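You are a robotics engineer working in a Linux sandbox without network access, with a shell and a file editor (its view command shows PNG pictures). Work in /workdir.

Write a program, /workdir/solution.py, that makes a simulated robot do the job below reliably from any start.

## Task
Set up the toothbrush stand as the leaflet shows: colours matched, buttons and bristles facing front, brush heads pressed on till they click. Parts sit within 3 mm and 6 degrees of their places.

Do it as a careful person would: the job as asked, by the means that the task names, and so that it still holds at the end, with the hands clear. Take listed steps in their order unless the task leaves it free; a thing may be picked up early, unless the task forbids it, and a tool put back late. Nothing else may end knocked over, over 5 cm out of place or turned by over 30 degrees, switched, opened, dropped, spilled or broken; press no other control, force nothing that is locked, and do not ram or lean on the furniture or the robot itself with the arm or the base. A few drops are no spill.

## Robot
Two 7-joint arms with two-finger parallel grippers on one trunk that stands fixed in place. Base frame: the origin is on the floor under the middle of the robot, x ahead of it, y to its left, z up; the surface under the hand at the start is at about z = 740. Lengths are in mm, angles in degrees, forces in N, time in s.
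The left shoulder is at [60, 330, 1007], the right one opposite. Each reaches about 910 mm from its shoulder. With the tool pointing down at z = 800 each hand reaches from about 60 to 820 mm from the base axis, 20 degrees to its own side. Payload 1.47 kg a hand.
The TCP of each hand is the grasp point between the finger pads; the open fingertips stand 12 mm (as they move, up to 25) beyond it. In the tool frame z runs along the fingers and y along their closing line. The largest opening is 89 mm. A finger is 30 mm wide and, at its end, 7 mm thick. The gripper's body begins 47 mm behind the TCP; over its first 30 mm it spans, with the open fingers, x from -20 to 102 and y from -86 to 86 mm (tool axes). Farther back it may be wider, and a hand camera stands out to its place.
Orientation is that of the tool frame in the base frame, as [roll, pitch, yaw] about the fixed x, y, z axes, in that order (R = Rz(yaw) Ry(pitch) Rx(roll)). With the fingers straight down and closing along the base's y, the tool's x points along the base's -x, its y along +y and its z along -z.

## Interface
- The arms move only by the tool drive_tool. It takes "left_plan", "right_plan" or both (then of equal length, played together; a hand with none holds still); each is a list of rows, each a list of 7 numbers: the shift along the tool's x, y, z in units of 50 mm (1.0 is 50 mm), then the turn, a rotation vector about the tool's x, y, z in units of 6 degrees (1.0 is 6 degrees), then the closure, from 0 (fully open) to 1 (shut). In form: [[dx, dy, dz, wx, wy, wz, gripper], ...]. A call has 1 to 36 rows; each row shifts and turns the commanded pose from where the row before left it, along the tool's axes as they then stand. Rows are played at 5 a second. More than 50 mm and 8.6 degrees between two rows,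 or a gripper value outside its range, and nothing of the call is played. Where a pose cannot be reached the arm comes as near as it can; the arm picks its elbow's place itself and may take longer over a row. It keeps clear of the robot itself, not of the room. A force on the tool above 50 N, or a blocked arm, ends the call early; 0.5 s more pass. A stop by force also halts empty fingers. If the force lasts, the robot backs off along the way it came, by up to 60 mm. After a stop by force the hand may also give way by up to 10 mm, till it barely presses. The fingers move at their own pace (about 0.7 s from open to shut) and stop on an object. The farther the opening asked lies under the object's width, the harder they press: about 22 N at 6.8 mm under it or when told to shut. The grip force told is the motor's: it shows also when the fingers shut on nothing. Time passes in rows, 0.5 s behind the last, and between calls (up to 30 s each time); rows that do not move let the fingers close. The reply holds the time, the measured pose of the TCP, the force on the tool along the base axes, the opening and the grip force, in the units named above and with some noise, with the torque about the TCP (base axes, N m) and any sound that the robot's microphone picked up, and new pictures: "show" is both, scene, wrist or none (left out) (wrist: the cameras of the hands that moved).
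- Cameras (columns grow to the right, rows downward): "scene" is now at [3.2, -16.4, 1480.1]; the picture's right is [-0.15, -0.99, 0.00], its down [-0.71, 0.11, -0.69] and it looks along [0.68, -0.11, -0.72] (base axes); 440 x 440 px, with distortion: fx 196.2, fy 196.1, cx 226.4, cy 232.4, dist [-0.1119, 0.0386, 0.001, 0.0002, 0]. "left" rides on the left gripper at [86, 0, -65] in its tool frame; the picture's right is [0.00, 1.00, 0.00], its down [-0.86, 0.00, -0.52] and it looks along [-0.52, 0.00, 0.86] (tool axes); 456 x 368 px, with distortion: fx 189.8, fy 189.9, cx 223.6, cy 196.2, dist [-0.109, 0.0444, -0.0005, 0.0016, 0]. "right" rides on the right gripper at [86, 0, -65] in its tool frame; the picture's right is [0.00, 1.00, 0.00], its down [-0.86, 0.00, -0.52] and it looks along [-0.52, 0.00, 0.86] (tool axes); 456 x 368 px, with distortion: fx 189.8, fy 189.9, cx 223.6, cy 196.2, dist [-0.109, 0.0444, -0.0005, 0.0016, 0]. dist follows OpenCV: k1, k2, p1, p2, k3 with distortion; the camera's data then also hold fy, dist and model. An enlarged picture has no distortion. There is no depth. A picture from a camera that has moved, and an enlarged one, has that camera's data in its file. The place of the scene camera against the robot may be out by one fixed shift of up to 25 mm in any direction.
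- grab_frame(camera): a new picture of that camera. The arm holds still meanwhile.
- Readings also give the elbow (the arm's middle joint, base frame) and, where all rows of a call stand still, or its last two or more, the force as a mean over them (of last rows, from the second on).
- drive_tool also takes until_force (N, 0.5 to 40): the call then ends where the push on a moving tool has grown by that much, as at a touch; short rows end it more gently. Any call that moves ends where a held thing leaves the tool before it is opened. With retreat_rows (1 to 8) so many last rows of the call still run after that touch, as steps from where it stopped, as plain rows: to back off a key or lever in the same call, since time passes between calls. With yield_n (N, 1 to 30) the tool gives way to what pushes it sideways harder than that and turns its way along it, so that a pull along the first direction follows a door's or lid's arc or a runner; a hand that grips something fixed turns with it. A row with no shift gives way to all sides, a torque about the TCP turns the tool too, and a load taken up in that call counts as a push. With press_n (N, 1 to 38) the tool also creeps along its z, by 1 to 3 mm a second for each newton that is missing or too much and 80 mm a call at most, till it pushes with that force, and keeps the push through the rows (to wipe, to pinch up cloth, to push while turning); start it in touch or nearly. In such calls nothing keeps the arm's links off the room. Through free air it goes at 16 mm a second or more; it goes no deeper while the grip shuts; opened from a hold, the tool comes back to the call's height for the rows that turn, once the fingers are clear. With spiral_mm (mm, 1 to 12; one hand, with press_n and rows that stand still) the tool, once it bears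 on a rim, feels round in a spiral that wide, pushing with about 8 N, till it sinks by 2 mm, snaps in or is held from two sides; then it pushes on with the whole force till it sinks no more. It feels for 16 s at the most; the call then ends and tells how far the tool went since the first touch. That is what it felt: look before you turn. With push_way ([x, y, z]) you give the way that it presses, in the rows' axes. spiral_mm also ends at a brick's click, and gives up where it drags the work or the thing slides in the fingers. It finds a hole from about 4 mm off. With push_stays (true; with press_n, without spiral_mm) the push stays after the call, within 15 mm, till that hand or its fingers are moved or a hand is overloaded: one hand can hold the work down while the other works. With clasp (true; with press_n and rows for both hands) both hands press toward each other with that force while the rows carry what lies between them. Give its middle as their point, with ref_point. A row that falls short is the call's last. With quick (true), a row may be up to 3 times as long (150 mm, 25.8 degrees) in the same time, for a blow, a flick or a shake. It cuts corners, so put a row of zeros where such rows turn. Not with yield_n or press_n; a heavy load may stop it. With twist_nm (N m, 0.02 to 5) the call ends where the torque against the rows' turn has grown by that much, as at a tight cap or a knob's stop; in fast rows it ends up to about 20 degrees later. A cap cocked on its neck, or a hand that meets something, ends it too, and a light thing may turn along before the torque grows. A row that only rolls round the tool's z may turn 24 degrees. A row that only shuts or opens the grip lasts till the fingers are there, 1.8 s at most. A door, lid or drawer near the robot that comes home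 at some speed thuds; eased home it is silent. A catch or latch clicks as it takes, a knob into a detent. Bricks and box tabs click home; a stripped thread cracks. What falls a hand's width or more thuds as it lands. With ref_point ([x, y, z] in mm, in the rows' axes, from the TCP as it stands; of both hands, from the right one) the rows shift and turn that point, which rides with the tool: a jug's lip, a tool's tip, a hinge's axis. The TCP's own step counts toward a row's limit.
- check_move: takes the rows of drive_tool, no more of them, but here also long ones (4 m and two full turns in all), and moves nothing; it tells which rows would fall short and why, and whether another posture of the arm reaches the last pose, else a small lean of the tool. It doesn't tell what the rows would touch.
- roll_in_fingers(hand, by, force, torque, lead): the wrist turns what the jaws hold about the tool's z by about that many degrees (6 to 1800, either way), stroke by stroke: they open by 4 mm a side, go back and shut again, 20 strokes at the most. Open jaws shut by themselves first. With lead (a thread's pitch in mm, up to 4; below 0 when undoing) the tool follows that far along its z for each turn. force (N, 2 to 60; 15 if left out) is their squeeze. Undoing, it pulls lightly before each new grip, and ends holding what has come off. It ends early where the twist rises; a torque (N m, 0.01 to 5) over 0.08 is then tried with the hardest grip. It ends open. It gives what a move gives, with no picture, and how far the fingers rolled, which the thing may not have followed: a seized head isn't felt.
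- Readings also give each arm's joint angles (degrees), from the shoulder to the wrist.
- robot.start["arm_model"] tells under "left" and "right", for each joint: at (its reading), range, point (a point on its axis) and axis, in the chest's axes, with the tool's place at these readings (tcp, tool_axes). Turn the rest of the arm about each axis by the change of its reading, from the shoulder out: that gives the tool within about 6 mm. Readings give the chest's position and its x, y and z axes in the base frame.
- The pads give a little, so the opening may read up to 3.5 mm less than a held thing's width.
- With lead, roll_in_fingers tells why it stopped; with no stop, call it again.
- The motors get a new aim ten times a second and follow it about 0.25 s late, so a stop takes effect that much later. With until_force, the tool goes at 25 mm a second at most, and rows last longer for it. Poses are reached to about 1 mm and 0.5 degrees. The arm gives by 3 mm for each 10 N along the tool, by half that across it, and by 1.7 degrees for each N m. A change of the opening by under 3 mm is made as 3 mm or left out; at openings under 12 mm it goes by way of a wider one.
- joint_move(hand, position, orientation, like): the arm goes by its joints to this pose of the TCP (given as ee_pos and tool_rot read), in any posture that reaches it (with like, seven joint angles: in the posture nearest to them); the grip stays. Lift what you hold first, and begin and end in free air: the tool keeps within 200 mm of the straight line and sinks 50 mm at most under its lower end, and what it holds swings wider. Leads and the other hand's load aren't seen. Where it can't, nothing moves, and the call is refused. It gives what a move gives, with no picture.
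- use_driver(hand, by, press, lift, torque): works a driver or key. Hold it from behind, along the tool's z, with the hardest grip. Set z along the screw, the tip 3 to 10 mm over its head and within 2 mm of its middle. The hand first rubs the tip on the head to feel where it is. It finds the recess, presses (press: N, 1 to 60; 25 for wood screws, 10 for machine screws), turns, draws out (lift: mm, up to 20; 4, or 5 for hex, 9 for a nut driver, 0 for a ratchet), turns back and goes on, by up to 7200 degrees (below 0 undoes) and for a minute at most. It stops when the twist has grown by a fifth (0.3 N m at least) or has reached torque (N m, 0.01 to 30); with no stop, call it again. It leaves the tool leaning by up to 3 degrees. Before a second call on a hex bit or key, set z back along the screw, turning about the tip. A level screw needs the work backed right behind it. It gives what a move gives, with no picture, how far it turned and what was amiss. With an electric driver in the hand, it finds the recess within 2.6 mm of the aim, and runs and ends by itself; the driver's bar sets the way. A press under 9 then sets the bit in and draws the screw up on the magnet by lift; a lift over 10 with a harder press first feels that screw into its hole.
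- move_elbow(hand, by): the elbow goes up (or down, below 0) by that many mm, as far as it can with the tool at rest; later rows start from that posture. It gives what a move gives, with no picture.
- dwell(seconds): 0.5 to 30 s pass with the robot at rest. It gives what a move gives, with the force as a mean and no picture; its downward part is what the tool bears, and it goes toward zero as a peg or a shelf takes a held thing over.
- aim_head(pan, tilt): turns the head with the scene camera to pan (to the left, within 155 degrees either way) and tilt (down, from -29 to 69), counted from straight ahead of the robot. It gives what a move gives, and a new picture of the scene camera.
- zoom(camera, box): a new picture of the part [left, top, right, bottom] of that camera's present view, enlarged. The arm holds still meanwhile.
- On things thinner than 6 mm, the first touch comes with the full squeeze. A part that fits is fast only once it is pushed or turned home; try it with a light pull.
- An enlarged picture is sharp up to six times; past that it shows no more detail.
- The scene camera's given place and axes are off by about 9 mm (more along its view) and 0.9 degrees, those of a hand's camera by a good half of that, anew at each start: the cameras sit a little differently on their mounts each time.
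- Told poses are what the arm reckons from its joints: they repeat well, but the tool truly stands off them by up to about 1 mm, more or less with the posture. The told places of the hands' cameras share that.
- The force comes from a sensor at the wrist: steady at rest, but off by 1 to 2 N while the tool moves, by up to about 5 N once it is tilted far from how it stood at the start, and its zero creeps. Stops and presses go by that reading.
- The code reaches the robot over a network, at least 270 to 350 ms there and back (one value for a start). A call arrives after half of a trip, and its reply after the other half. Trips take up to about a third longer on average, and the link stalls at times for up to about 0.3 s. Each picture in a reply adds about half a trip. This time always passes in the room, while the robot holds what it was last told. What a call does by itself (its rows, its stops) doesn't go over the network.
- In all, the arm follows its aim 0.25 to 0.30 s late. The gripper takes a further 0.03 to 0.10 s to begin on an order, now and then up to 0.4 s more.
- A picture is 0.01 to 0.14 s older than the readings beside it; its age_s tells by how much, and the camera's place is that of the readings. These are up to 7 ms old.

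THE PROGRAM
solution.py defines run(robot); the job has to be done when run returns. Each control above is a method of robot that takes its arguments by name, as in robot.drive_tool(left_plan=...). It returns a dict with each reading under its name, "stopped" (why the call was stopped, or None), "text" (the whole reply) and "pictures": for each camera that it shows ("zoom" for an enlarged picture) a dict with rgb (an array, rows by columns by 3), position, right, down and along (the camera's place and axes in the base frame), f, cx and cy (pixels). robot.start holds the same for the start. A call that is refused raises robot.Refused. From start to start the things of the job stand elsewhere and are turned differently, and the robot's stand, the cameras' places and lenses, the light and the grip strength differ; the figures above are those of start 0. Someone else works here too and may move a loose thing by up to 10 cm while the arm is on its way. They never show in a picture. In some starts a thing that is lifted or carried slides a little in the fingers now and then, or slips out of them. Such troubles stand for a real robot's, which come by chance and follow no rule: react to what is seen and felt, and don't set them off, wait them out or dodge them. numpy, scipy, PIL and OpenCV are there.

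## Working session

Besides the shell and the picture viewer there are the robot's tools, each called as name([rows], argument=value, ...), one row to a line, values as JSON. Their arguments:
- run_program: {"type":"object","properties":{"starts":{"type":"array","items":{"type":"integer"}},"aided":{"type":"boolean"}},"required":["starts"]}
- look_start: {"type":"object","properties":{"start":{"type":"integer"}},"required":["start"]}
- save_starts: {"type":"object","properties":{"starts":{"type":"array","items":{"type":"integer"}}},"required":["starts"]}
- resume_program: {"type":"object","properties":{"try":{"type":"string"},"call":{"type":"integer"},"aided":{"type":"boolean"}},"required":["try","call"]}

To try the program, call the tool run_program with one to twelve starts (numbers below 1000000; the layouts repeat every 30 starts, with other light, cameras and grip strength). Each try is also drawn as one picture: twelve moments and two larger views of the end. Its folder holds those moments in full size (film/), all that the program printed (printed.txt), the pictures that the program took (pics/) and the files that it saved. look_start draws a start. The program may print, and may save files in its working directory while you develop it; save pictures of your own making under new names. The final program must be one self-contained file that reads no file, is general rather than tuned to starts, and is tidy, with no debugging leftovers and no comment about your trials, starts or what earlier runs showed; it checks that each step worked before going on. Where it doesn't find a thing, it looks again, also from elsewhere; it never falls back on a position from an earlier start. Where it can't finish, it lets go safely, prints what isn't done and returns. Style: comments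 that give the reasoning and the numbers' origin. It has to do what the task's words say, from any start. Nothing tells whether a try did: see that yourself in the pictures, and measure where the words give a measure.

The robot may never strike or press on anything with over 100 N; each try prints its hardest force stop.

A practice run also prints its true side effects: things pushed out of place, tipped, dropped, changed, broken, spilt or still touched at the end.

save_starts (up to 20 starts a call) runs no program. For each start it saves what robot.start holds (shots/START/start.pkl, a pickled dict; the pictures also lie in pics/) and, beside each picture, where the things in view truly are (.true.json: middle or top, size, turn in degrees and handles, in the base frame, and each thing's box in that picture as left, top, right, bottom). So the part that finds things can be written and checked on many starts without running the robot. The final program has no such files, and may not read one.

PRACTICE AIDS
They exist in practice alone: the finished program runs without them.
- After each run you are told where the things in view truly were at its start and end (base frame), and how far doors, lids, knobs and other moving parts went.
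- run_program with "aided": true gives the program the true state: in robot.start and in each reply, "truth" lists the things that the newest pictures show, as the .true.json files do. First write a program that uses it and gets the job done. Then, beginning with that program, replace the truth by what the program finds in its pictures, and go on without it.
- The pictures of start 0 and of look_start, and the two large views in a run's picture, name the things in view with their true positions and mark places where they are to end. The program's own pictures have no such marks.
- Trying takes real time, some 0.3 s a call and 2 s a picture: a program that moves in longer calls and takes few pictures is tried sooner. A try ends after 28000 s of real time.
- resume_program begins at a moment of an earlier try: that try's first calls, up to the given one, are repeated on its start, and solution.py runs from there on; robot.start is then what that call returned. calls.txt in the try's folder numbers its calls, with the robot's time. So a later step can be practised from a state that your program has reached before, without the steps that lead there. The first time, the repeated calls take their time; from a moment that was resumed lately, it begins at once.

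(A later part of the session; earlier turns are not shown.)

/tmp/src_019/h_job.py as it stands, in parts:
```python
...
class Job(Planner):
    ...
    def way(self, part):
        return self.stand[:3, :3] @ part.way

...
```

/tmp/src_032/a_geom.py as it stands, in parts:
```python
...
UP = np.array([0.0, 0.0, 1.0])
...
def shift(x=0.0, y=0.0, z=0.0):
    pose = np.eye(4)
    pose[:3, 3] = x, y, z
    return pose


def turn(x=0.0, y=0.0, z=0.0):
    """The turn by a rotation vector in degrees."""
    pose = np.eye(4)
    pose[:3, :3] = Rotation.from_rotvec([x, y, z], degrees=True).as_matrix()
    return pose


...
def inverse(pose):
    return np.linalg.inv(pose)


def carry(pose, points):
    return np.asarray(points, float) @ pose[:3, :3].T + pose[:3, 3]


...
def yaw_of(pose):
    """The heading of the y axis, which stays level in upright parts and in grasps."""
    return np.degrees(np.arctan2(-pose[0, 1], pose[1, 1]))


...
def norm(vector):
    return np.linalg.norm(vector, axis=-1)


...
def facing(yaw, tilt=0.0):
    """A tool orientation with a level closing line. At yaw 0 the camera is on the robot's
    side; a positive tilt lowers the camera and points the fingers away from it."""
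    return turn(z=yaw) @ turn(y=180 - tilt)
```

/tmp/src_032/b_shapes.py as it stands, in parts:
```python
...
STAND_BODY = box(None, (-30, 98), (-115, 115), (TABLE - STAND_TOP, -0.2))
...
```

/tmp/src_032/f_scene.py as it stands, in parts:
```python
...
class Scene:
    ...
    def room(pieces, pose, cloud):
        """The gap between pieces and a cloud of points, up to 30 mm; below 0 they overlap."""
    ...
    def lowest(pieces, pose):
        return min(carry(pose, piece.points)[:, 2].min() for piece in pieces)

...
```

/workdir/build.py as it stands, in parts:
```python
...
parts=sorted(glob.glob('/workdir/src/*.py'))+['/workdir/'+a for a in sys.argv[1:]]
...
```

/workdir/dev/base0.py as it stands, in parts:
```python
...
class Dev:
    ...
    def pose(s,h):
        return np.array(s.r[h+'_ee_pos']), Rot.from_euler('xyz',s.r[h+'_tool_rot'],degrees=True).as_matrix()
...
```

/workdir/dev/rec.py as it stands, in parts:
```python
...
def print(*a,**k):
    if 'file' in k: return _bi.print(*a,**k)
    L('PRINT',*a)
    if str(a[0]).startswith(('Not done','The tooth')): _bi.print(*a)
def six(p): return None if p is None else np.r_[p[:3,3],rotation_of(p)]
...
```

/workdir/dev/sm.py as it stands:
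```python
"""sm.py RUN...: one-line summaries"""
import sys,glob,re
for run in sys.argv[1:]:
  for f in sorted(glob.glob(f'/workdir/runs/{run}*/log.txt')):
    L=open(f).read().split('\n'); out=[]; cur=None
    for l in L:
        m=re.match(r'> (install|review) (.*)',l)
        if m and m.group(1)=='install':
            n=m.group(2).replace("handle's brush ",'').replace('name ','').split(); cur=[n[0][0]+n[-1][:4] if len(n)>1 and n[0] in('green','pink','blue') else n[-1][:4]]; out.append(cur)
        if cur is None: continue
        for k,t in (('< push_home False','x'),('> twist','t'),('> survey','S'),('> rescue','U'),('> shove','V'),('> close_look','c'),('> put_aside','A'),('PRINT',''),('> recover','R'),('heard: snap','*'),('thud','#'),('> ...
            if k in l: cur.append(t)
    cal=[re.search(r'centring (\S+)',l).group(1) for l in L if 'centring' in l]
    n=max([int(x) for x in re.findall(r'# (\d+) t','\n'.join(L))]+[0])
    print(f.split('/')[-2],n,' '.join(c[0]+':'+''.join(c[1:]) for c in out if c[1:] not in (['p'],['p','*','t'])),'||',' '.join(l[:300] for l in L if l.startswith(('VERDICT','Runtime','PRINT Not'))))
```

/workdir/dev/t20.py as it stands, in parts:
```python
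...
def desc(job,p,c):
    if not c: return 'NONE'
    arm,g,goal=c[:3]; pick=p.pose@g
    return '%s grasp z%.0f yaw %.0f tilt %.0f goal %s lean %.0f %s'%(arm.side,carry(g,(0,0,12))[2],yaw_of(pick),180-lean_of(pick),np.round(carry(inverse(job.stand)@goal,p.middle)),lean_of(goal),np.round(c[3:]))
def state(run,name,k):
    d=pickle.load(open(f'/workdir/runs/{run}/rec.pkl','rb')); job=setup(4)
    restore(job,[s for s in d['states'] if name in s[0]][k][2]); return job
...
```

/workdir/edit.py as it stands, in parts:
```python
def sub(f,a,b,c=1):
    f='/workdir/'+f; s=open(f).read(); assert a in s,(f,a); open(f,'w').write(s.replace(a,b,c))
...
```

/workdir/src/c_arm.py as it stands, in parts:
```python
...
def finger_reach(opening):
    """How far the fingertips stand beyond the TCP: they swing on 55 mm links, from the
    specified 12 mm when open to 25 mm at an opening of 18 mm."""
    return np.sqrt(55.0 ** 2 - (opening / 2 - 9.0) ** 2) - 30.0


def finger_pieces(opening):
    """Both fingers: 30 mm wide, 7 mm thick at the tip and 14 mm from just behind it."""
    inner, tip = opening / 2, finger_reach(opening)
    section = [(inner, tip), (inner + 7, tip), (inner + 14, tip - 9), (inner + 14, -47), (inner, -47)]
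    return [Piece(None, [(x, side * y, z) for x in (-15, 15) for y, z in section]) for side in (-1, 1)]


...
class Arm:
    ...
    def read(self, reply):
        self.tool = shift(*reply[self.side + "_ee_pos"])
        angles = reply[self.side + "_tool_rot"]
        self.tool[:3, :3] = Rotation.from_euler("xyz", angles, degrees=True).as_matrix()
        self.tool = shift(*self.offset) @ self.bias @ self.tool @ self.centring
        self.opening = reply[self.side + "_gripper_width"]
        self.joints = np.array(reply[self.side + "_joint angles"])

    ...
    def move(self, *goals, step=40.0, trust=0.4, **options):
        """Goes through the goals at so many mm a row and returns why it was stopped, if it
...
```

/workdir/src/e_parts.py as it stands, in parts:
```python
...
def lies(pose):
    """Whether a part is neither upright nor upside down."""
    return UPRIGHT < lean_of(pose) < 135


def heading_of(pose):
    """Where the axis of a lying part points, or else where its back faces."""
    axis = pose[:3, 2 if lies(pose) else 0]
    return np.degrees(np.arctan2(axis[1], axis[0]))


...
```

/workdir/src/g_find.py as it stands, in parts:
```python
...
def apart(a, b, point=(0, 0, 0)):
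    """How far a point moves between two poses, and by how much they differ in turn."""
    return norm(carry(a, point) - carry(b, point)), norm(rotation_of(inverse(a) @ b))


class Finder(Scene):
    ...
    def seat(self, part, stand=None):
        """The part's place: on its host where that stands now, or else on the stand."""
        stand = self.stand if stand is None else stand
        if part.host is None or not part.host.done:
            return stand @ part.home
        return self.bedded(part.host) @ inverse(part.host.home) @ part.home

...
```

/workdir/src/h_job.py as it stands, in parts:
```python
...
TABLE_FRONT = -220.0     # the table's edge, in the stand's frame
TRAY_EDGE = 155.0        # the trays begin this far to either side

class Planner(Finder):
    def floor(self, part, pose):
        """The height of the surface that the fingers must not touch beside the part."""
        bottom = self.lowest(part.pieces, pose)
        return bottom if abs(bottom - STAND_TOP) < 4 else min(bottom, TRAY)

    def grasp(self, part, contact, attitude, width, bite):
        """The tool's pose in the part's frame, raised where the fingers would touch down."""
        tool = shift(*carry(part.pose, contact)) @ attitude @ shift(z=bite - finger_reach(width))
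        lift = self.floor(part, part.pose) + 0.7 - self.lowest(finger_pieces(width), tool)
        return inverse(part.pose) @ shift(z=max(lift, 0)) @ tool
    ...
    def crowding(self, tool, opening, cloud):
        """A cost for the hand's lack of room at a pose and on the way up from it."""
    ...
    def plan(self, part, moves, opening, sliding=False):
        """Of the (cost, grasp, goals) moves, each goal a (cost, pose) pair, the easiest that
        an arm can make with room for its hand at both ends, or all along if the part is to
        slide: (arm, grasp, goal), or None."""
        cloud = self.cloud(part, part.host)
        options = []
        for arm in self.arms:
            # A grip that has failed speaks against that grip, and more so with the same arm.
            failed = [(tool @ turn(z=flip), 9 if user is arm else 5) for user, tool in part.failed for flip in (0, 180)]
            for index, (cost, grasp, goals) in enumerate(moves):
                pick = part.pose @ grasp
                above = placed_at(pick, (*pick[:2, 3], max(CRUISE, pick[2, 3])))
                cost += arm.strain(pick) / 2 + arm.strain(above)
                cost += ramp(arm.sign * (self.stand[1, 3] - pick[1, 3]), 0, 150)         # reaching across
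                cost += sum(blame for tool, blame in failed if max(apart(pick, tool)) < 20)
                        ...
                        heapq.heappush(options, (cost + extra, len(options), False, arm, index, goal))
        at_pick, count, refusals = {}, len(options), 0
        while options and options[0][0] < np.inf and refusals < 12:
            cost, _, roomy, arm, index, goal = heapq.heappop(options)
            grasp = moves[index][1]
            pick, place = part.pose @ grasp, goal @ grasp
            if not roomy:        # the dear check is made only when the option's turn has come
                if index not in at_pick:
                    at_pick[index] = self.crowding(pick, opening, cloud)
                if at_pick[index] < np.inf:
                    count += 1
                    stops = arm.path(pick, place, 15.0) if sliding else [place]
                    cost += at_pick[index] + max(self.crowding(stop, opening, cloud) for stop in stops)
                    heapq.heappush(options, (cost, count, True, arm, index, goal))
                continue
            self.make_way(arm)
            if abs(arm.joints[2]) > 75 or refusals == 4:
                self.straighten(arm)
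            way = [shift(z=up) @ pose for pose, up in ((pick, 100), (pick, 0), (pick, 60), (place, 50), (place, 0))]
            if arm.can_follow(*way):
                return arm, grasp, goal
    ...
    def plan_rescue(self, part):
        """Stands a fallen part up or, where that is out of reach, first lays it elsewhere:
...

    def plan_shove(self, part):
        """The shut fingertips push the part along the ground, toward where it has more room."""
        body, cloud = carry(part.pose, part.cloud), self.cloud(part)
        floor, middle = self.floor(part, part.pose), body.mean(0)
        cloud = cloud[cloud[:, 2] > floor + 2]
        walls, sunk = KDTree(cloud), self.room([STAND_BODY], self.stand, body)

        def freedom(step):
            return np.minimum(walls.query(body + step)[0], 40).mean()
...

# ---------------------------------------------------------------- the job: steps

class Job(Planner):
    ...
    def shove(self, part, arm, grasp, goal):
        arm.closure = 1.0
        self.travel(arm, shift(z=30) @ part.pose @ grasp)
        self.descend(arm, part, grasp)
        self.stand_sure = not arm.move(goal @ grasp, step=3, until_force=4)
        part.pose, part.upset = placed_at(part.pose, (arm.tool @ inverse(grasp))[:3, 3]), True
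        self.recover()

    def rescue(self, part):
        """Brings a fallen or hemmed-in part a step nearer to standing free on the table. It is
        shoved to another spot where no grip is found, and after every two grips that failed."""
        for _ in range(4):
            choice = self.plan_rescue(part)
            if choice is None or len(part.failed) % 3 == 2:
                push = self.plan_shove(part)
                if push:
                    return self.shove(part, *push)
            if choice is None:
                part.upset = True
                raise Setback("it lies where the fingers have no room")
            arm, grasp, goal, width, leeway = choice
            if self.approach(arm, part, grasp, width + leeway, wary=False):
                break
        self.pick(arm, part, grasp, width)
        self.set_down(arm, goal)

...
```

```bash
cd /workdir; cp -r src /tmp/src_033; cat edit.py; python3 - <<'E'
from edit import sub,between
f='src/h_job.py'
s=open(f).read()
a=s.index('    def plan_shove(self, part):'); b=s.index('# ---------------------------------------------------------------- the job: steps')
s=s[:a]+'''    def slides(self, part):
        """For each heading in which the part can slide to where it has more room: that heading
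        and the (cost, pose) pairs on the way."""
        body, cloud = carry(part.pose, part.cloud), self.cloud(part)
        cloud = cloud[cloud[:, 2] > self.floor(part, part.pose) + 2]
        walls, sunk = KDTree(cloud), self.room([STAND_BODY], self.stand, body)

        def freedom(step):
            return np.minimum(walls.query(body + step)[0], 40).mean()

        def can_slide(step):
            """Not into anything, not toward the table's edge and not over a tray's rim."""
            before, after = (carry(inverse(self.stand), points) for points in (body, body + step))
            reach = np.abs(before[:, 1])
            return (self.room(part.pieces, shift(*step) @ part.pose, cloud) > -2.5
                    and self.room([STAND_BODY], self.stand, body + step) > min(sunk, 0) - 1
                    and after[:, 0].min() > TABLE_FRONT + 30
                    and (reach.mean() > TRAY_EDGE or np.abs(after[:, 1]).max() < max(reach.max() + 2, TRAY_EDGE)))

        for heading in [*yaw_of(self.stand) + np.arange(0, 360, 45), *heading_of(part.pose) + np.array([0, 180])]:
            ahead, left = turn(z=heading)[:3, :2].T
            steps = list(itertools.takewhile(can_slide, np.outer(np.arange(5, 71, 5), ahead)))
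            # A ring on its edge is to be tipped over wherever it is, and not set rolling.
            gain, roll = (1, 5 * abs(left @ part.pose[:3, 2])) if on_edge(part) else (0, 0)
            goals = [(loss / 4 + roll, shift(*step) @ part.pose) for step in steps[:3:-3]
                     for loss in [freedom(0) - freedom(step)] if loss < gain]
            if goals:
                yield heading, goals

    def plan_shove(self, part):
        """The shut fingertips push the part along the ground or, where they cannot get behind
        it, bear on its top and drag it."""
        body, floor, fingers = carry(part.pose, part.cloud), self.floor(part, part.pose), finger_pieces(0)
        middle, top = body.mean(0), body[body[:, 2] > body[:, 2].max() - 1].mean(0)
        leans = [(0, 0)] + [side * np.array(lean) for lean in ((0, 15), (0, 30), (20, 0), (35, 0)) for side in (-1, 1)]
        pushes, drags = [], []
        for heading, goals in self.slides(part):
            ahead, left = turn(z=heading)[:3, :2].T
            along, across = (body - middle) @ ahead, (body - middle) @ left
            # As high as will not tip it over, so as to pass over a tray's rim.
            height = np.clip(body[along < along.min() + 3, 2].mean() - 2, floor + 1.5, floor + 12)
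            for yaw, lean in itertools.product(range(0, 360, 45), leans):
                tips = facing(heading + yaw) @ turn(*lean) @ shift(z=-finger_reach(0))
                for aside in (0, -8, 8, across[along.argmin()]):
                    behind = along[np.abs(across - aside) < 15].min() - 22
                    tool = shift(*middle + aside * left + behind * ahead) @ tips
                    tool = shift(z=height - self.lowest(fingers, tool)) @ tool
                    # Clear of the part at first, the fingers must run well into it further on.
                    if self.room(fingers, tool, body) > 1 and self.room(fingers, shift(*25 * ahead) @ tool, body) < -2:
                        pushes.append((abs(aside) / 8 + norm(lean) / 20, inverse(part.pose) @ tool, goals))
                for lead in (0, 5, 10):
                    tool = shift(*top + lead * ahead + 10 * UP) @ tips
                    for _ in range(3):
                        tool = shift(z=-self.room(fingers, tool, body)) @ tool
                    if self.room(fingers, tool, top[None]) < 4 and self.lowest(fingers, tool) > floor + 1.5:
                        drags.append((lead / 8 + norm(lean) / 10, inverse(part.pose) @ tool, goals))
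        return self.plan(part, pushes, 0, sliding=True) or self.plan(part, drags, 0, sliding=True)


'''+s[b:]
open(f,'w').write(s)
sub(f,'''

class Planner(Finder):''','''

def on_edge(part):
    return isinstance(part, Ring) and lies(part.pose)


class Planner(Finder):''')
sub(f,'''        self.stand_sure = not arm.move(goal @ grasp, step=3, until_force=4)
''','''        on_top = self.room(finger_pieces(0), grasp, part.cloud) < 1
        self.stand_sure = not arm.move(goal @ grasp, step=3, **{"press_n": 3} if on_top else {"until_force": 4})
''')
sub(f,'''            if choice is None or len(part.failed) % 3 == 2:''','''            if choice is None or len(part.failed) % 3 == (0 if on_edge(part) else 2):''')
sub(f,'''        cloud = self.cloud(part, part.host)
        options = []
''','''        clouds, seat = (self.cloud(part), self.cloud(part, part.host)), self.seat(part)

        def cloud(pose):
            """At its seat, the fingers are meant to come close to the part's host."""
            return clouds[int(apart(pose, seat)[0] < 60)]

        options = []
''')
sub(f,'''at_pick[index] = self.crowding(pick, opening, cloud)''','''at_pick[index] = self.crowding(pick, opening, cloud(part.pose))''')
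sub(f,'''max(self.crowding(stop, opening, cloud) for stop in stops)''','''max(self.crowding(stop, opening, cloud(goal)) for stop in stops)''')
E
cat > dev/t51.py <<'E'
from t20 import *
job=state('033_start129','green name',1); p=job.parts[7]; print(six(p.pose))
t=time.time(); print(' rescue',desc(job,p,job.plan_rescue(p)),'%.1f'%(time.time()-t))
t=time.time(); c=job.plan_shove(p); print(' shove',desc(job,p,c),'%.1f'%(time.time()-t))
if c: print(six(p.pose@c[1]), job.room(finger_pieces(0),c[1],p.cloud), carry(p.pose@c[1],(0,0,finger_reach(0))))
E
cd dev; export OMP_NUM_THREADS=1; timeout 200 python3 t51.py; cat ../resume.py
```

```text
def sub(f,a,b,c=1):
    f='/workdir/'+f; s=open(f).read(); assert a in s,(f,a); open(f,'w').write(s.replace(a,b,c))
def between(f,a,b,new):
    f='/workdir/'+f; s=open(f).read(); i=s.index(a); j=s.index(b,i) if b else len(s); open(f,'w').write(s[:i]+new+s[j:])
[434.07  45.46 749.41 -25.97  88.87  25.33]
 rescue NONE 0.7
 shove left grasp z-9 yaw 90 tilt 20 goal [-94.  31. -32.] lean 92 [] 39.5
[ 418.87   47.43  779.17 -116.42  116.39  -20.52] 0.0024552187022379712 [427.17  47.44 756.37]
"""resume.py RUN 'part name' [extra dev files]: builds a solution.py that resumes at that part; prints the call number"""
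import sys,pickle,base64,subprocess,glob
d=pickle.load(open(glob.glob(f'/workdir/runs/{sys.argv[1]}*/rec.pkl')[0],'rb'))
key,_,k=sys.argv[2].partition('#')
name,n,st,ex=[s for s in d['states'] if key in s[0]][int(k or 0)]
open('/workdir/dev/_resume.py','w').write(f'''
import base64 as _b64
_ST,_EX=_pickle.loads(_b64.b64decode({base64.b64encode(pickle.dumps((st,ex)))!r}))
_arminit=Arm.__init__
def _ainit(self,robot,side):
    robot.start.setdefault('pictures',{{}})[side]=dict(_EX[int(side=='left')][1],rgb=np.zeros((368,456,3))); _arminit(self,robot,side)
Arm.__init__=_ainit
def _prepare(self):
    self.stand=_ST['stand']; self.leaflet=_ST.get('leaflet',self.stand@shift(145,0,-41)); _G['n']={n}
    for p,s in zip(self.parts,_ST['parts']): p.pose,p.sure,p.faced,p.done,p.upset,p.found,p.latched=(*s,1.0,False)[:7]
    for a,s,e in zip(self.arms,_ST['arms'],_EX):
        a.mount,a.bias,l,a.held,a.tool,a.aim,a.opening=s[:7]; a.closure=e[0]; a.centring=s[7]; a.offset,a.white=s[8:10]
Job.prepare=_prepare
''')
subprocess.run(['python3','/workdir/build.py','dev/rec.py','dev/_resume.py']+sys.argv[3:]); print(name,'call',n)
```

```bash
cd /workdir && export OMP_NUM_THREADS=1 && cat resume.py && python3 resume.py 033_start129 'green name#1'; diff /tmp/src_033/h_job.py src/h_job.py
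```

```text
"""resume.py RUN 'part name' [extra dev files]: builds a solution.py that resumes at that part; prints the call number"""
import sys,pickle,base64,subprocess,glob
d=pickle.load(open(glob.glob(f'/workdir/runs/{sys.argv[1]}*/rec.pkl')[0],'rb'))
key,_,k=sys.argv[2].partition('#')
name,n,st,ex=[s for s in d['states'] if key in s[0]][int(k or 0)]
open('/workdir/dev/_resume.py','w').write(f'''
import base64 as _b64
_ST,_EX=_pickle.loads(_b64.b64decode({base64.b64encode(pickle.dumps((st,ex)))!r}))
_arminit=Arm.__init__
def _ainit(self,robot,side):
    robot.start.setdefault('pictures',{{}})[side]=dict(_EX[int(side=='left')][1],rgb=np.zeros((368,456,3))); _arminit(self,robot,side)
Arm.__init__=_ainit
def _prepare(self):
    self.stand=_ST['stand']; self.leaflet=_ST.get('leaflet',self.stand@shift(145,0,-41)); _G['n']={n}
    for p,s in zip(self.parts,_ST['parts']): p.pose,p.sure,p.faced,p.done,p.upset,p.found,p.latched=(*s,1.0,False)[:7]
    for a,s,e in zip(self.arms,_ST['arms'],_EX):
        a.mount,a.bias,l,a.held,a.tool,a.aim,a.opening=s[:7]; a.closure=e[0]; a.centring=s[7]; a.offset,a.white=s[8:10]
Job.prepare=_prepare
''')
subprocess.run(['python3','/workdir/build.py','dev/rec.py','dev/_resume.py']+sys.argv[3:]); print(name,'call',n)
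green name ring call 602
9a10,13
> def on_edge(part):
>     return isinstance(part, Ring) and lies(part.pose)
> 
> 
46c50,55
<         cloud = self.cloud(part, part.host)
---
>         clouds, seat = (self.cloud(part), self.cloud(part, part.host)), self.seat(part)
> 
>         def cloud(pose):
>             """At its seat, the fingers are meant to come close to the part's host."""
>             return clouds[int(apart(pose, seat)[0] < 60)]
> 
69c78
<                     at_pick[index] = self.crowding(pick, opening, cloud)
---
>                     at_pick[index] = self.crowding(pick, opening, cloud(part.pose))
73c82
<                     cost += at_pick[index] + max(self.crowding(stop, opening, cloud) for stop in stops)
---
>                     cost += at_pick[index] + max(self.crowding(stop, opening, cloud(goal)) for stop in stops)
152,153c161,163
<     def plan_shove(self, part):
<         """The shut fingertips push the part along the ground, toward where it has more room."""
---
>     def slides(self, part):
>         """For each heading in which the part can slide to where it has more room: that heading
>         and the (cost, pose) pairs on the way."""
155,156c165
<         floor, middle = self.floor(part, part.pose), body.mean(0)
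<         cloud = cloud[cloud[:, 2] > floor + 2]
---
>         cloud = cloud[cloud[:, 2] > self.floor(part, part.pose) + 2]
171,172d179
<         leans = [(0, 0)] + [side * np.array(lean) for lean in ((0, 15), (0, 30), (20, 0), (35, 0)) for side in (-1, 1)]
<         fingers, moves = finger_pieces(0), []
176,177c183,198
<             goals = [(loss / 4, shift(*step) @ part.pose) for step in steps[:3:-3]
<                      for loss in [freedom(0) - freedom(step)] if loss < 0]
---
>             # A ring on its edge is to be tipped over wherever it is, and not set rolling.
>             gain, roll = (1, 5 * abs(left @ part.pose[:3, 2])) if on_edge(part) else (0, 0)
>             goals = [(loss / 4 + roll, shift(*step) @ part.pose) for step in steps[:3:-3]
>                      for loss in [freedom(0) - freedom(step)] if loss < gain]
>             if goals:
>                 yield heading, goals
> 
>     def plan_shove(self, part):
>         """The shut fingertips push the part along the ground or, where they cannot get behind
>         it, bear on its top and drag it."""
>         body, floor, fingers = carry(part.pose, part.cloud), self.floor(part, part.pose), finger_pieces(0)
>         middle, top = body.mean(0), body[body[:, 2] > body[:, 2].max() - 1].mean(0)
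>         leans = [(0, 0)] + [side * np.array(lean) for lean in ((0, 15), (0, 30), (20, 0), (35, 0)) for side in (-1, 1)]
>         pushes, drags = [], []
>         for heading, goals in self.slides(part):
>             ahead, left = turn(z=heading)[:3, :2].T
181,184c202,206
<             for aside in (0, -8, 8, across[along.argmin()]) if goals else ():
<                 behind = middle + aside * left + (along[np.abs(across - aside) < 15].min() - 22) * ahead
<                 for yaw, lean in itertools.product(range(0, 360, 45), leans):
<                     tool = shift(*behind) @ facing(heading + yaw) @ turn(*lean) @ shift(z=-finger_reach(0))
---
>             for yaw, lean in itertools.product(range(0, 360, 45), leans):
>                 tips = facing(heading + yaw) @ turn(*lean) @ shift(z=-finger_reach(0))
>                 for aside in (0, -8, 8, across[along.argmin()]):
>                     behind = along[np.abs(across - aside) < 15].min() - 22
>                     tool = shift(*middle + aside * left + behind * ahead) @ tips
188,189c210,217
<                         moves.append((abs(aside) / 8 + norm(lean) / 20, inverse(part.pose) @ tool, goals))
<         return self.plan(part, moves, 0, sliding=True)
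---
>                         pushes.append((abs(aside) / 8 + norm(lean) / 20, inverse(part.pose) @ tool, goals))
>                 for lead in (0, 5, 10):
>                     tool = shift(*top + lead * ahead + 10 * UP) @ tips
>                     for _ in range(3):
>                         tool = shift(z=-self.room(fingers, tool, body)) @ tool
>                     if self.room(fingers, tool, top[None]) < 4 and self.lowest(fingers, tool) > floor + 1.5:
>                         drags.append((lead / 8 + norm(lean) / 10, inverse(part.pose) @ tool, goals))
>         return self.plan(part, pushes, 0, sliding=True) or self.plan(part, drags, 0, sliding=True)
400c428,429
<         self.stand_sure = not arm.move(goal @ grasp, step=3, until_force=4)
---
>         on_top = self.room(finger_pieces(0), grasp, part.cloud) < 1
>         self.stand_sure = not arm.move(goal @ grasp, step=3, **{"press_n": 3} if on_top else {"until_force": 4})
409c438
<             if choice is None or len(part.failed) % 3 == 2:
---
>             if choice is None or len(part.failed) % 3 == (0 if on_edge(part) else 2):
```

resume_program(try="033_start129", call=602, aided=true)

```text
start 129: the program ran to its end; ended at 2008 s after 265 calls; force stops 0; side effects: none; picture: runs/034_start129/film.png
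truly, at the start (base frame, mm): toothbrush handle middle [565.0, 305.0, 821.0], turned -115.0 degrees; name ring middle [365.0, 225.0, 754.0], turned -90.0 degrees; bristle hood middle [437.0, 270.0, 756.0], turned 66.0 degrees; toothbrush handle middle [565.0, 225.0, 821.0], turned -75.0 degrees; name ring middle [365.0, 385.0, 754.0], turned -90.0 degrees; bristle hood middle [447.0, 204.0, 756.0], turned -171.0 degrees; toothbrush handle middle [565.0, 385.0, 821.0], turned -60.0 degrees; name ring middle [365.0, 305.0, 754.0], turned -90.0 degrees; bristle hood middle [427.0, 385.0, 756.0], turned -90.0 degrees; drip pan middle [384.0, -275.0, 751.0], turned -90.0 degrees; mint paste tube middle [504.0, -201.0, 806.0], turned -16.0 degrees; sand timer middle [535.0, -270.0, 787.0], turned -90.0 degrees; rinsing beaker middle [478.0, -275.0, 782.0], turned 80.0 degrees; click-on brush head middle [493.0, 385.0, 780.0], turned -90.0 degrees; click-on brush head middle [493.0, 305.0, 780.0], turned -90.0 degrees; click-on brush head middle [493.0, 225.0, 780.0], turned -90.0 degrees
truly, at the end (base frame, mm): toothbrush handle middle [476.0, 88.0, 840.0], turned -90.0 degrees; name ring middle [476.0, 88.0, 896.0], turned -104.0 degrees; bristle hood middle [472.0, 88.0, 961.0], turned 91.0 degrees; toothbrush handle middle [476.0, 15.0, 840.0], turned -91.0 degrees; name ring middle [476.0, 15.0, 896.0], turned -136.0 degrees; bristle hood middle [473.0, 15.0, 961.0], turned 90.0 degrees; toothbrush handle middle [476.0, -57.0, 840.0], turned -89.0 degrees; name ring middle [476.0, -57.0, 895.0], turned -114.0 degrees; bristle hood middle [472.0, -57.0, 961.0], turned -89.0 degrees; drip pan middle [466.0, 15.0, 753.0], turned -90.0 degrees; mint paste tube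 middle [540.0, 101.0, 826.0], turned -90.0 degrees; sand timer middle [540.0, 41.0, 806.0], turned -60.0 degrees; rinsing beaker middle [540.0, -39.0, 819.0], turned 110.0 degrees; click-on brush head middle [474.0, 88.0, 934.0], turned -90.0 degrees; click-on brush head middle [474.0, 15.0, 934.0], turned -90.0 degrees; click-on brush head middle [474.0, -57.0, 934.0], turned -90.0 degrees
The toothbrush stand is set up.
```

```bash
cd /workdir && export OMP_NUM_THREADS=1 && (cd dev; python3 sm.py 034 | head -60); cat runs/034_start129/printed.txt | tail -20; awk 'length>120{print FILENAME": "FNR}' src/*.py
```

```text
034_start129 866 gring:cUVRcRUVRcRScRUVRcRScRUVRcpRcp ghood:pR || VERDICT green name ring [-0. -0. -1.] yaw 0 tilt 180
The toothbrush stand is set up.
```

View /workdir/runs/034_start129/film.png

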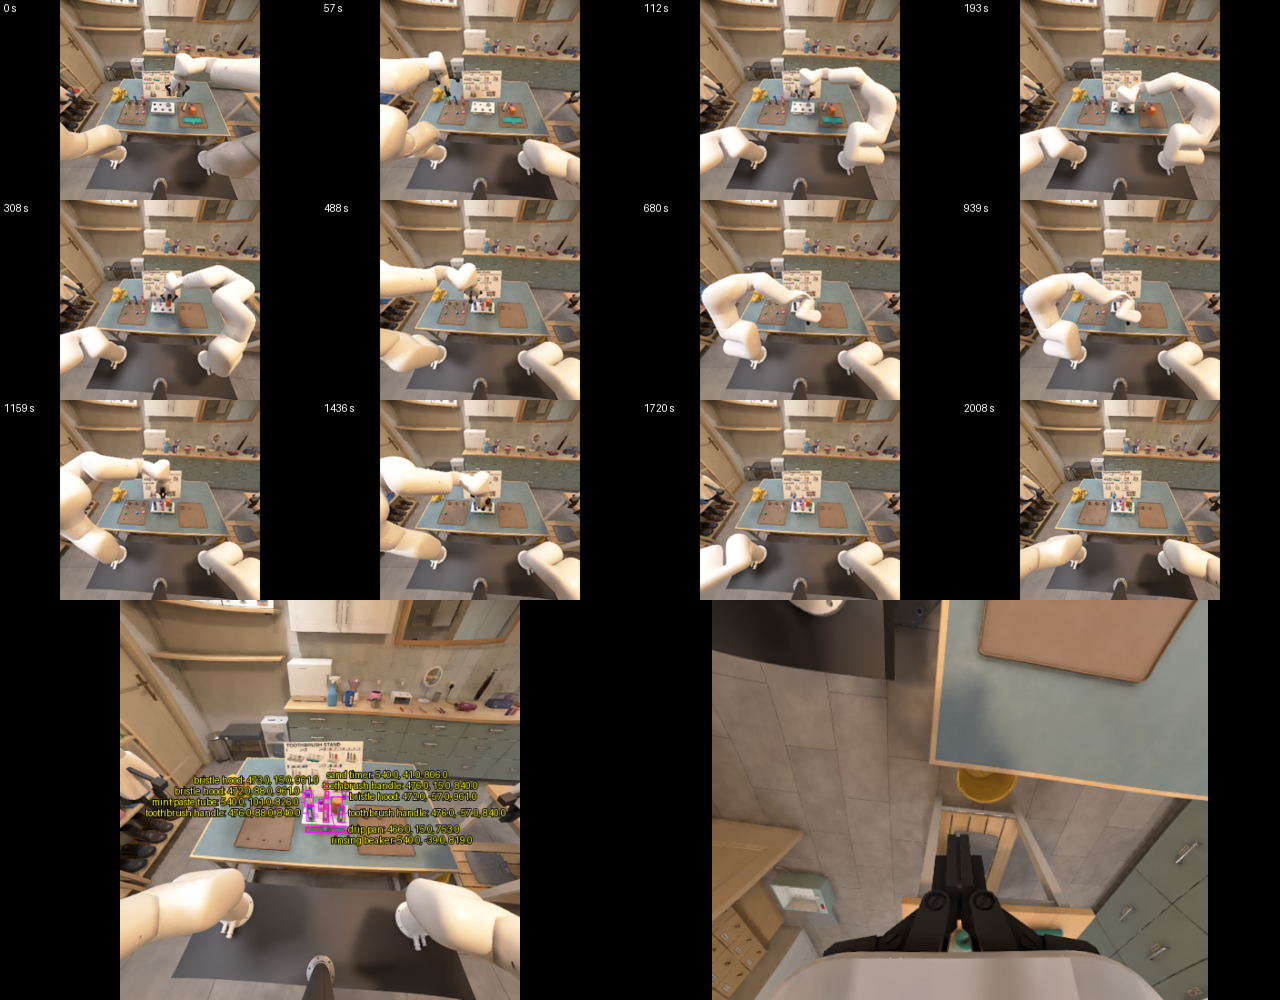

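```bash
cd /workdir; cut -c1-190 runs/034_start129/log.txt | grep -v -E "^\s*[0-9]+ (drive|zoom|grab|check)" | head -120
```

```text
> install green name ring
  > close_look green name ring
    # 604 t 1350.1 drive l 9  [393.5  18.  877.7] F [-0.6 -0.3 -0.4] w 30.4  
    view 0 call 605
    # 607 t 1357.0 drive l 24  [391.  118.6 858.1] F [ 0.  -0.5  0.1] w 30.4  
    view 1 call 608
    # 610 t 1362.6 drive l 18  [363.9  -0.7 858. ] F [-0.2 -0.2  0. ] w 30.4  
    view 2 call 611
    > seek green name ring
    < seek None pose [434.07  45.46 749.41 -25.97  88.87  25.33] yaw 32.6 f0.00 mine-true [-0.82  0.81  0.34] dyaw 0.6 tilt 90 
    > seek green name ring
    < seek None pose [ 438.17   47.76  748.9   109.07   30.46 -110.47] yaw -149.0 f0.96 mine-true [-0.98  0.48 -0.07] dyaw 179.0 tilt 90 cpu 1.5
    > confirm green name ring
      fit [ 0.   -0.04 -0.06 -1.56  1.02 -0.  ] 0.95
    < confirm True pose [ 438.2    47.83  748.9   109.18   32.11 -108.62] yaw -147.4 f0.95 mine-true [-0.91  0.48 -0.11] dyaw -179.4 tilt 90 
  > rescue green name ring
    > plan_shift green name ring 2.50 12 True
      > plan green name ring
    > plan_shift green name ring 2.50 12 False
      > plan green name ring
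    > plan_shift green name ring 2.50 6 False
      > plan green name ring
    > plan green name ring
    < plan None  cpu 26.9
    > plan green name ring
      > straighten left
        # 612 t 1399.0 drive l 25  [ 301.5  558.4 1080.9] F [ 0.1 -0.6  0.2] w 30.4  
        # 613 t 1400.7 joint l 0  [ 300.3  559.5 1079.9] F [-0.5 -0.2  0. ] w 30.4  
    < plan (left,[-30.8   -7.23  14.5  105.33  69.88  87.47],[ 383.2    47.82  748.9   109.18   32.11 -108.62])  cpu 15.1
    > shove green name ring left
      # 616 t 1406.5 drive l 18  [425.2  45.  838.5] F [-0.6 -0.2 -0.2] w 0.0  
      # 617 t 1408.7 drive l 6 {'until_force': 6} [424.3  45.  810.1] F [-0.1 -0.4 -0.1] w 0.0  
      # 619 t 1410.2 drive l 1  [423.4  45.  805.7] F [-0.2  0.  -0.3] w 0.0  
      # 620 t 1412.9 drive l 7 {'until_force': 4} [422.8  44.  779.9] F [-0.4 -0.3  0.1] w 0.0 stopped in row 7  
      # 621 t 1417.6 drive l 19 {'press_n': 3} [377.1  44.  764.4] F [1.3 0.1 4.1] w 0.0  
      > recover
        # 622 t 1421.0 drive l 13  [376.   45.6 942.4] F [-0.4 -0.3 -0.2] w 0.0  
  < rescue None  cpu 43.6
  > look_at_stand left
    # 624 t 1426.4 drive l 20  [403.5  -5.  882.3] F [-0.4 -0.4 -0.4] w 0.0  
    view 3 call 625
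  < look_at_stand v3 [475.98  15.73 781.    -0.    -0.     0.12] 
  > close_look green name ring
    # 627 t 1435.6 drive l 36  [373.9  10.2 944.5] F [-0.2  0.  -0.1] w 0.0  
    # 628 t 1437.5 drive l 5  [372.    9.3 813.3] F [-0.1 -0.4 -0.3] w 0.0  
    view 4 call 629
    # 631 t 1446.6 drive l 36  [406.   39.6 945. ] F [-0.2 -0.2 -0.1] w 0.0  
    # 632 t 1448.7 drive l 6  [407.8  40.8 821.5] F [-0.4 -0.6 -0.2] w 0.0  
    view 5 call 633
    # 635 t 1452.1 drive l 8  [405.4  53.5 821. ] F [-0.1 -0.1 -0.3] w 0.0  
    view 6 call 636
    > seek green name ring
    < seek None pose [ 392.69   47.3   734.16  109.18   32.11 -108.62] yaw -147.4 f0.00 mine-true [-38.42   3.96  -8.85] dyaw -119.4 tilt 180 
    > seek green name ring
    < seek None pose [428.42  44.13 741.97  16.88   6.13 -91.5 ] yaw -93.0 f0.76 mine-true [-0.89  1.51  1.38] dyaw -65.0 tilt 180 cpu 1.4
    > seek green name ring
    < seek None pose [ 428.46   43.54  741.76   11.88    2.66 -144.31] yaw -144.8 f0.93 mine-true [-0.88  1.34  1.23] dyaw -116.8 tilt 180 cpu 2.4
    > confirm green name ring
      fit [ 0.07 -0.01 -0.15 -0.16 -1.33 -0.  ] 0.93
    < confirm True pose [ 428.42   43.52  741.6    10.14    2.32 -144.41] yaw -144.7 f0.93 mine-true [-0.88  1.34  1.08] dyaw -116.7 tilt 180 
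  < close_look None  cpu 4.2
  > at_home green name ring
  < at_home False off seat [ -48.1    99.67 -151.33   10.16    2.39 -144.18] | off home [ -47.51   99.89 -151.39   10.14    2.31 -144.53] 
  > plan green name ring
  PRINT green name ring: no grip suits both its place and its seat
  > recover
    # 637 t 1460.4 drive l 9  [405.5  54.4 944.6] F [-0.2  0.2 -0.6] w 0.0  
  > rescue green name ring
    > plan green name ring
    > plan_shift green name ring 2.50 6 False
      > plan green name ring
    < plan_shift None  cpu 3.1
    > plan_shift green name ring 2.50 12 False
      > plan green name ring
    > plan green name ring
    < plan None  cpu 16.7
    > plan green name ring
    < plan (left,[   5.1    -8.21   29.52 -165.59   51.68   10.08],[ 373.42   43.41  741.6    10.14    2.32 -144.41])  cpu 12.1
    > shove green name ring left
      # 640 t 1493.5 drive l 7  [417.4  43.7 800.3] F [ 0.  -0.8  0. ] w 0.0  
      # 642 t 1494.9 drive l 1  [417.   43.4 795. ] F [-0.1 -0.4 -0.2] w 0.0  
      # 643 t 1497.2 drive l 7 {'until_force': 4} [417.   42.5 770.1] F [-0.3 -0.4 -0.4] w 0.0  
      # 644 t 1501.9 drive l 19 {'press_n': 3} [365.3  42.6 767.5] F [3.4 0.3 6.9] w 0.0  
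      > recover
        # 645 t 1505.2 drive l 12  [362.9  43.4 941.1] F [-0.2 -0.4 -0.5] w 0.0  
  < rescue None  cpu 37.3
  > close_look green name ring
    # 647 t 1513.5 drive l 34  [345.6  18.3 819.9] F [-0.4 -0.4  0.1] w 0.0  
    view 7 call 648
    # 650 t 1522.6 drive l 36  [394.3  38.2 866.2] F [-0.3 -0.2 -0.2] w 0.0  
    # 651 t 1524.0 drive l 1  [393.3  38.  827.4] F [-0.3 -0.3  0.1] w 0.0  
    view 8 call 652
    # 654 t 1527.3 drive l 8  [391.1  50.2 828.4] F [-0.3  0.   0.1] w 0.0  
    view 9 call 655
    > seek green name ring
    < seek None pose [ 376.94   42.98  739.09   10.14    2.32 -144.41] yaw -144.7 f0.00 mine-true [-52.35   0.8   -1.43] dyaw -116.7 tilt 180 
    > seek green name ring
    < seek None pose [ 376.94   42.98  739.09   10.14    2.32 -144.41] yaw -144.7 f0.00 mine-true [-52.35   0.8   -1.43] dyaw -116.7 tilt 180 
    > seek green name ring
    < seek None pose [ 376.94   42.98  739.09   10.14    2.32 -144.41] yaw -144.7 f0.00 mine-true [-52.35   0.8   -1.43] dyaw -116.7 tilt 180 
  < close_look RAISED Setback('it is no longer where it was')
  PRINT green name ring: it is no longer where it was
  > recover
    # 656 t 1531.0 drive l 8  [391.9  51.1 944.3] F [-0.2  0.  -0.2] w 0.0  
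  > find green name ring
    > survey -90.00 27.45 0
      # 658 t 1533.5 drive l 6  [ 371.5   35.8 1013.5] F [-0.2 -0.2 -0.1] w 0.0  
      view 10 call 659
      # 661 t 1538.3 drive l 14  [ 392.6   26.9 1013. ] F [-0.2 -0.2 -0.4] w 0.0  
      view 11 call 662
      # 664 t 1542.9 drive l 14  [ 402.    46.9 1013.5] F [-0.6 -0.3 -0.4] w 0.0  
      view 12 call 665
      > seek green name ring
      < seek None pose [427.5   43.16 742.56   0.     0.     0.  ] yaw 0.0 f0.93 mine-true [-1.5   1.16  2.06] dyaw 28.0 tilt 180 
  > close_look green name ring
    # 667 t 1551.7 drive l 33  [422.2  41.6 833. ] F [-0.3 -0.1  0.1] w 0.0  
    view 13 call 668
    # 670 t 1557.0 drive l 16  [414.1  17.6 828.7] F [-0.3  0.6 -0.6] w 0.0  
    view 14 call 671
    # 673 t 1565.2 drive l 31  [342.2  42.  853.3] F [-0.4 -0.3 -0.3] w 0.0  
```

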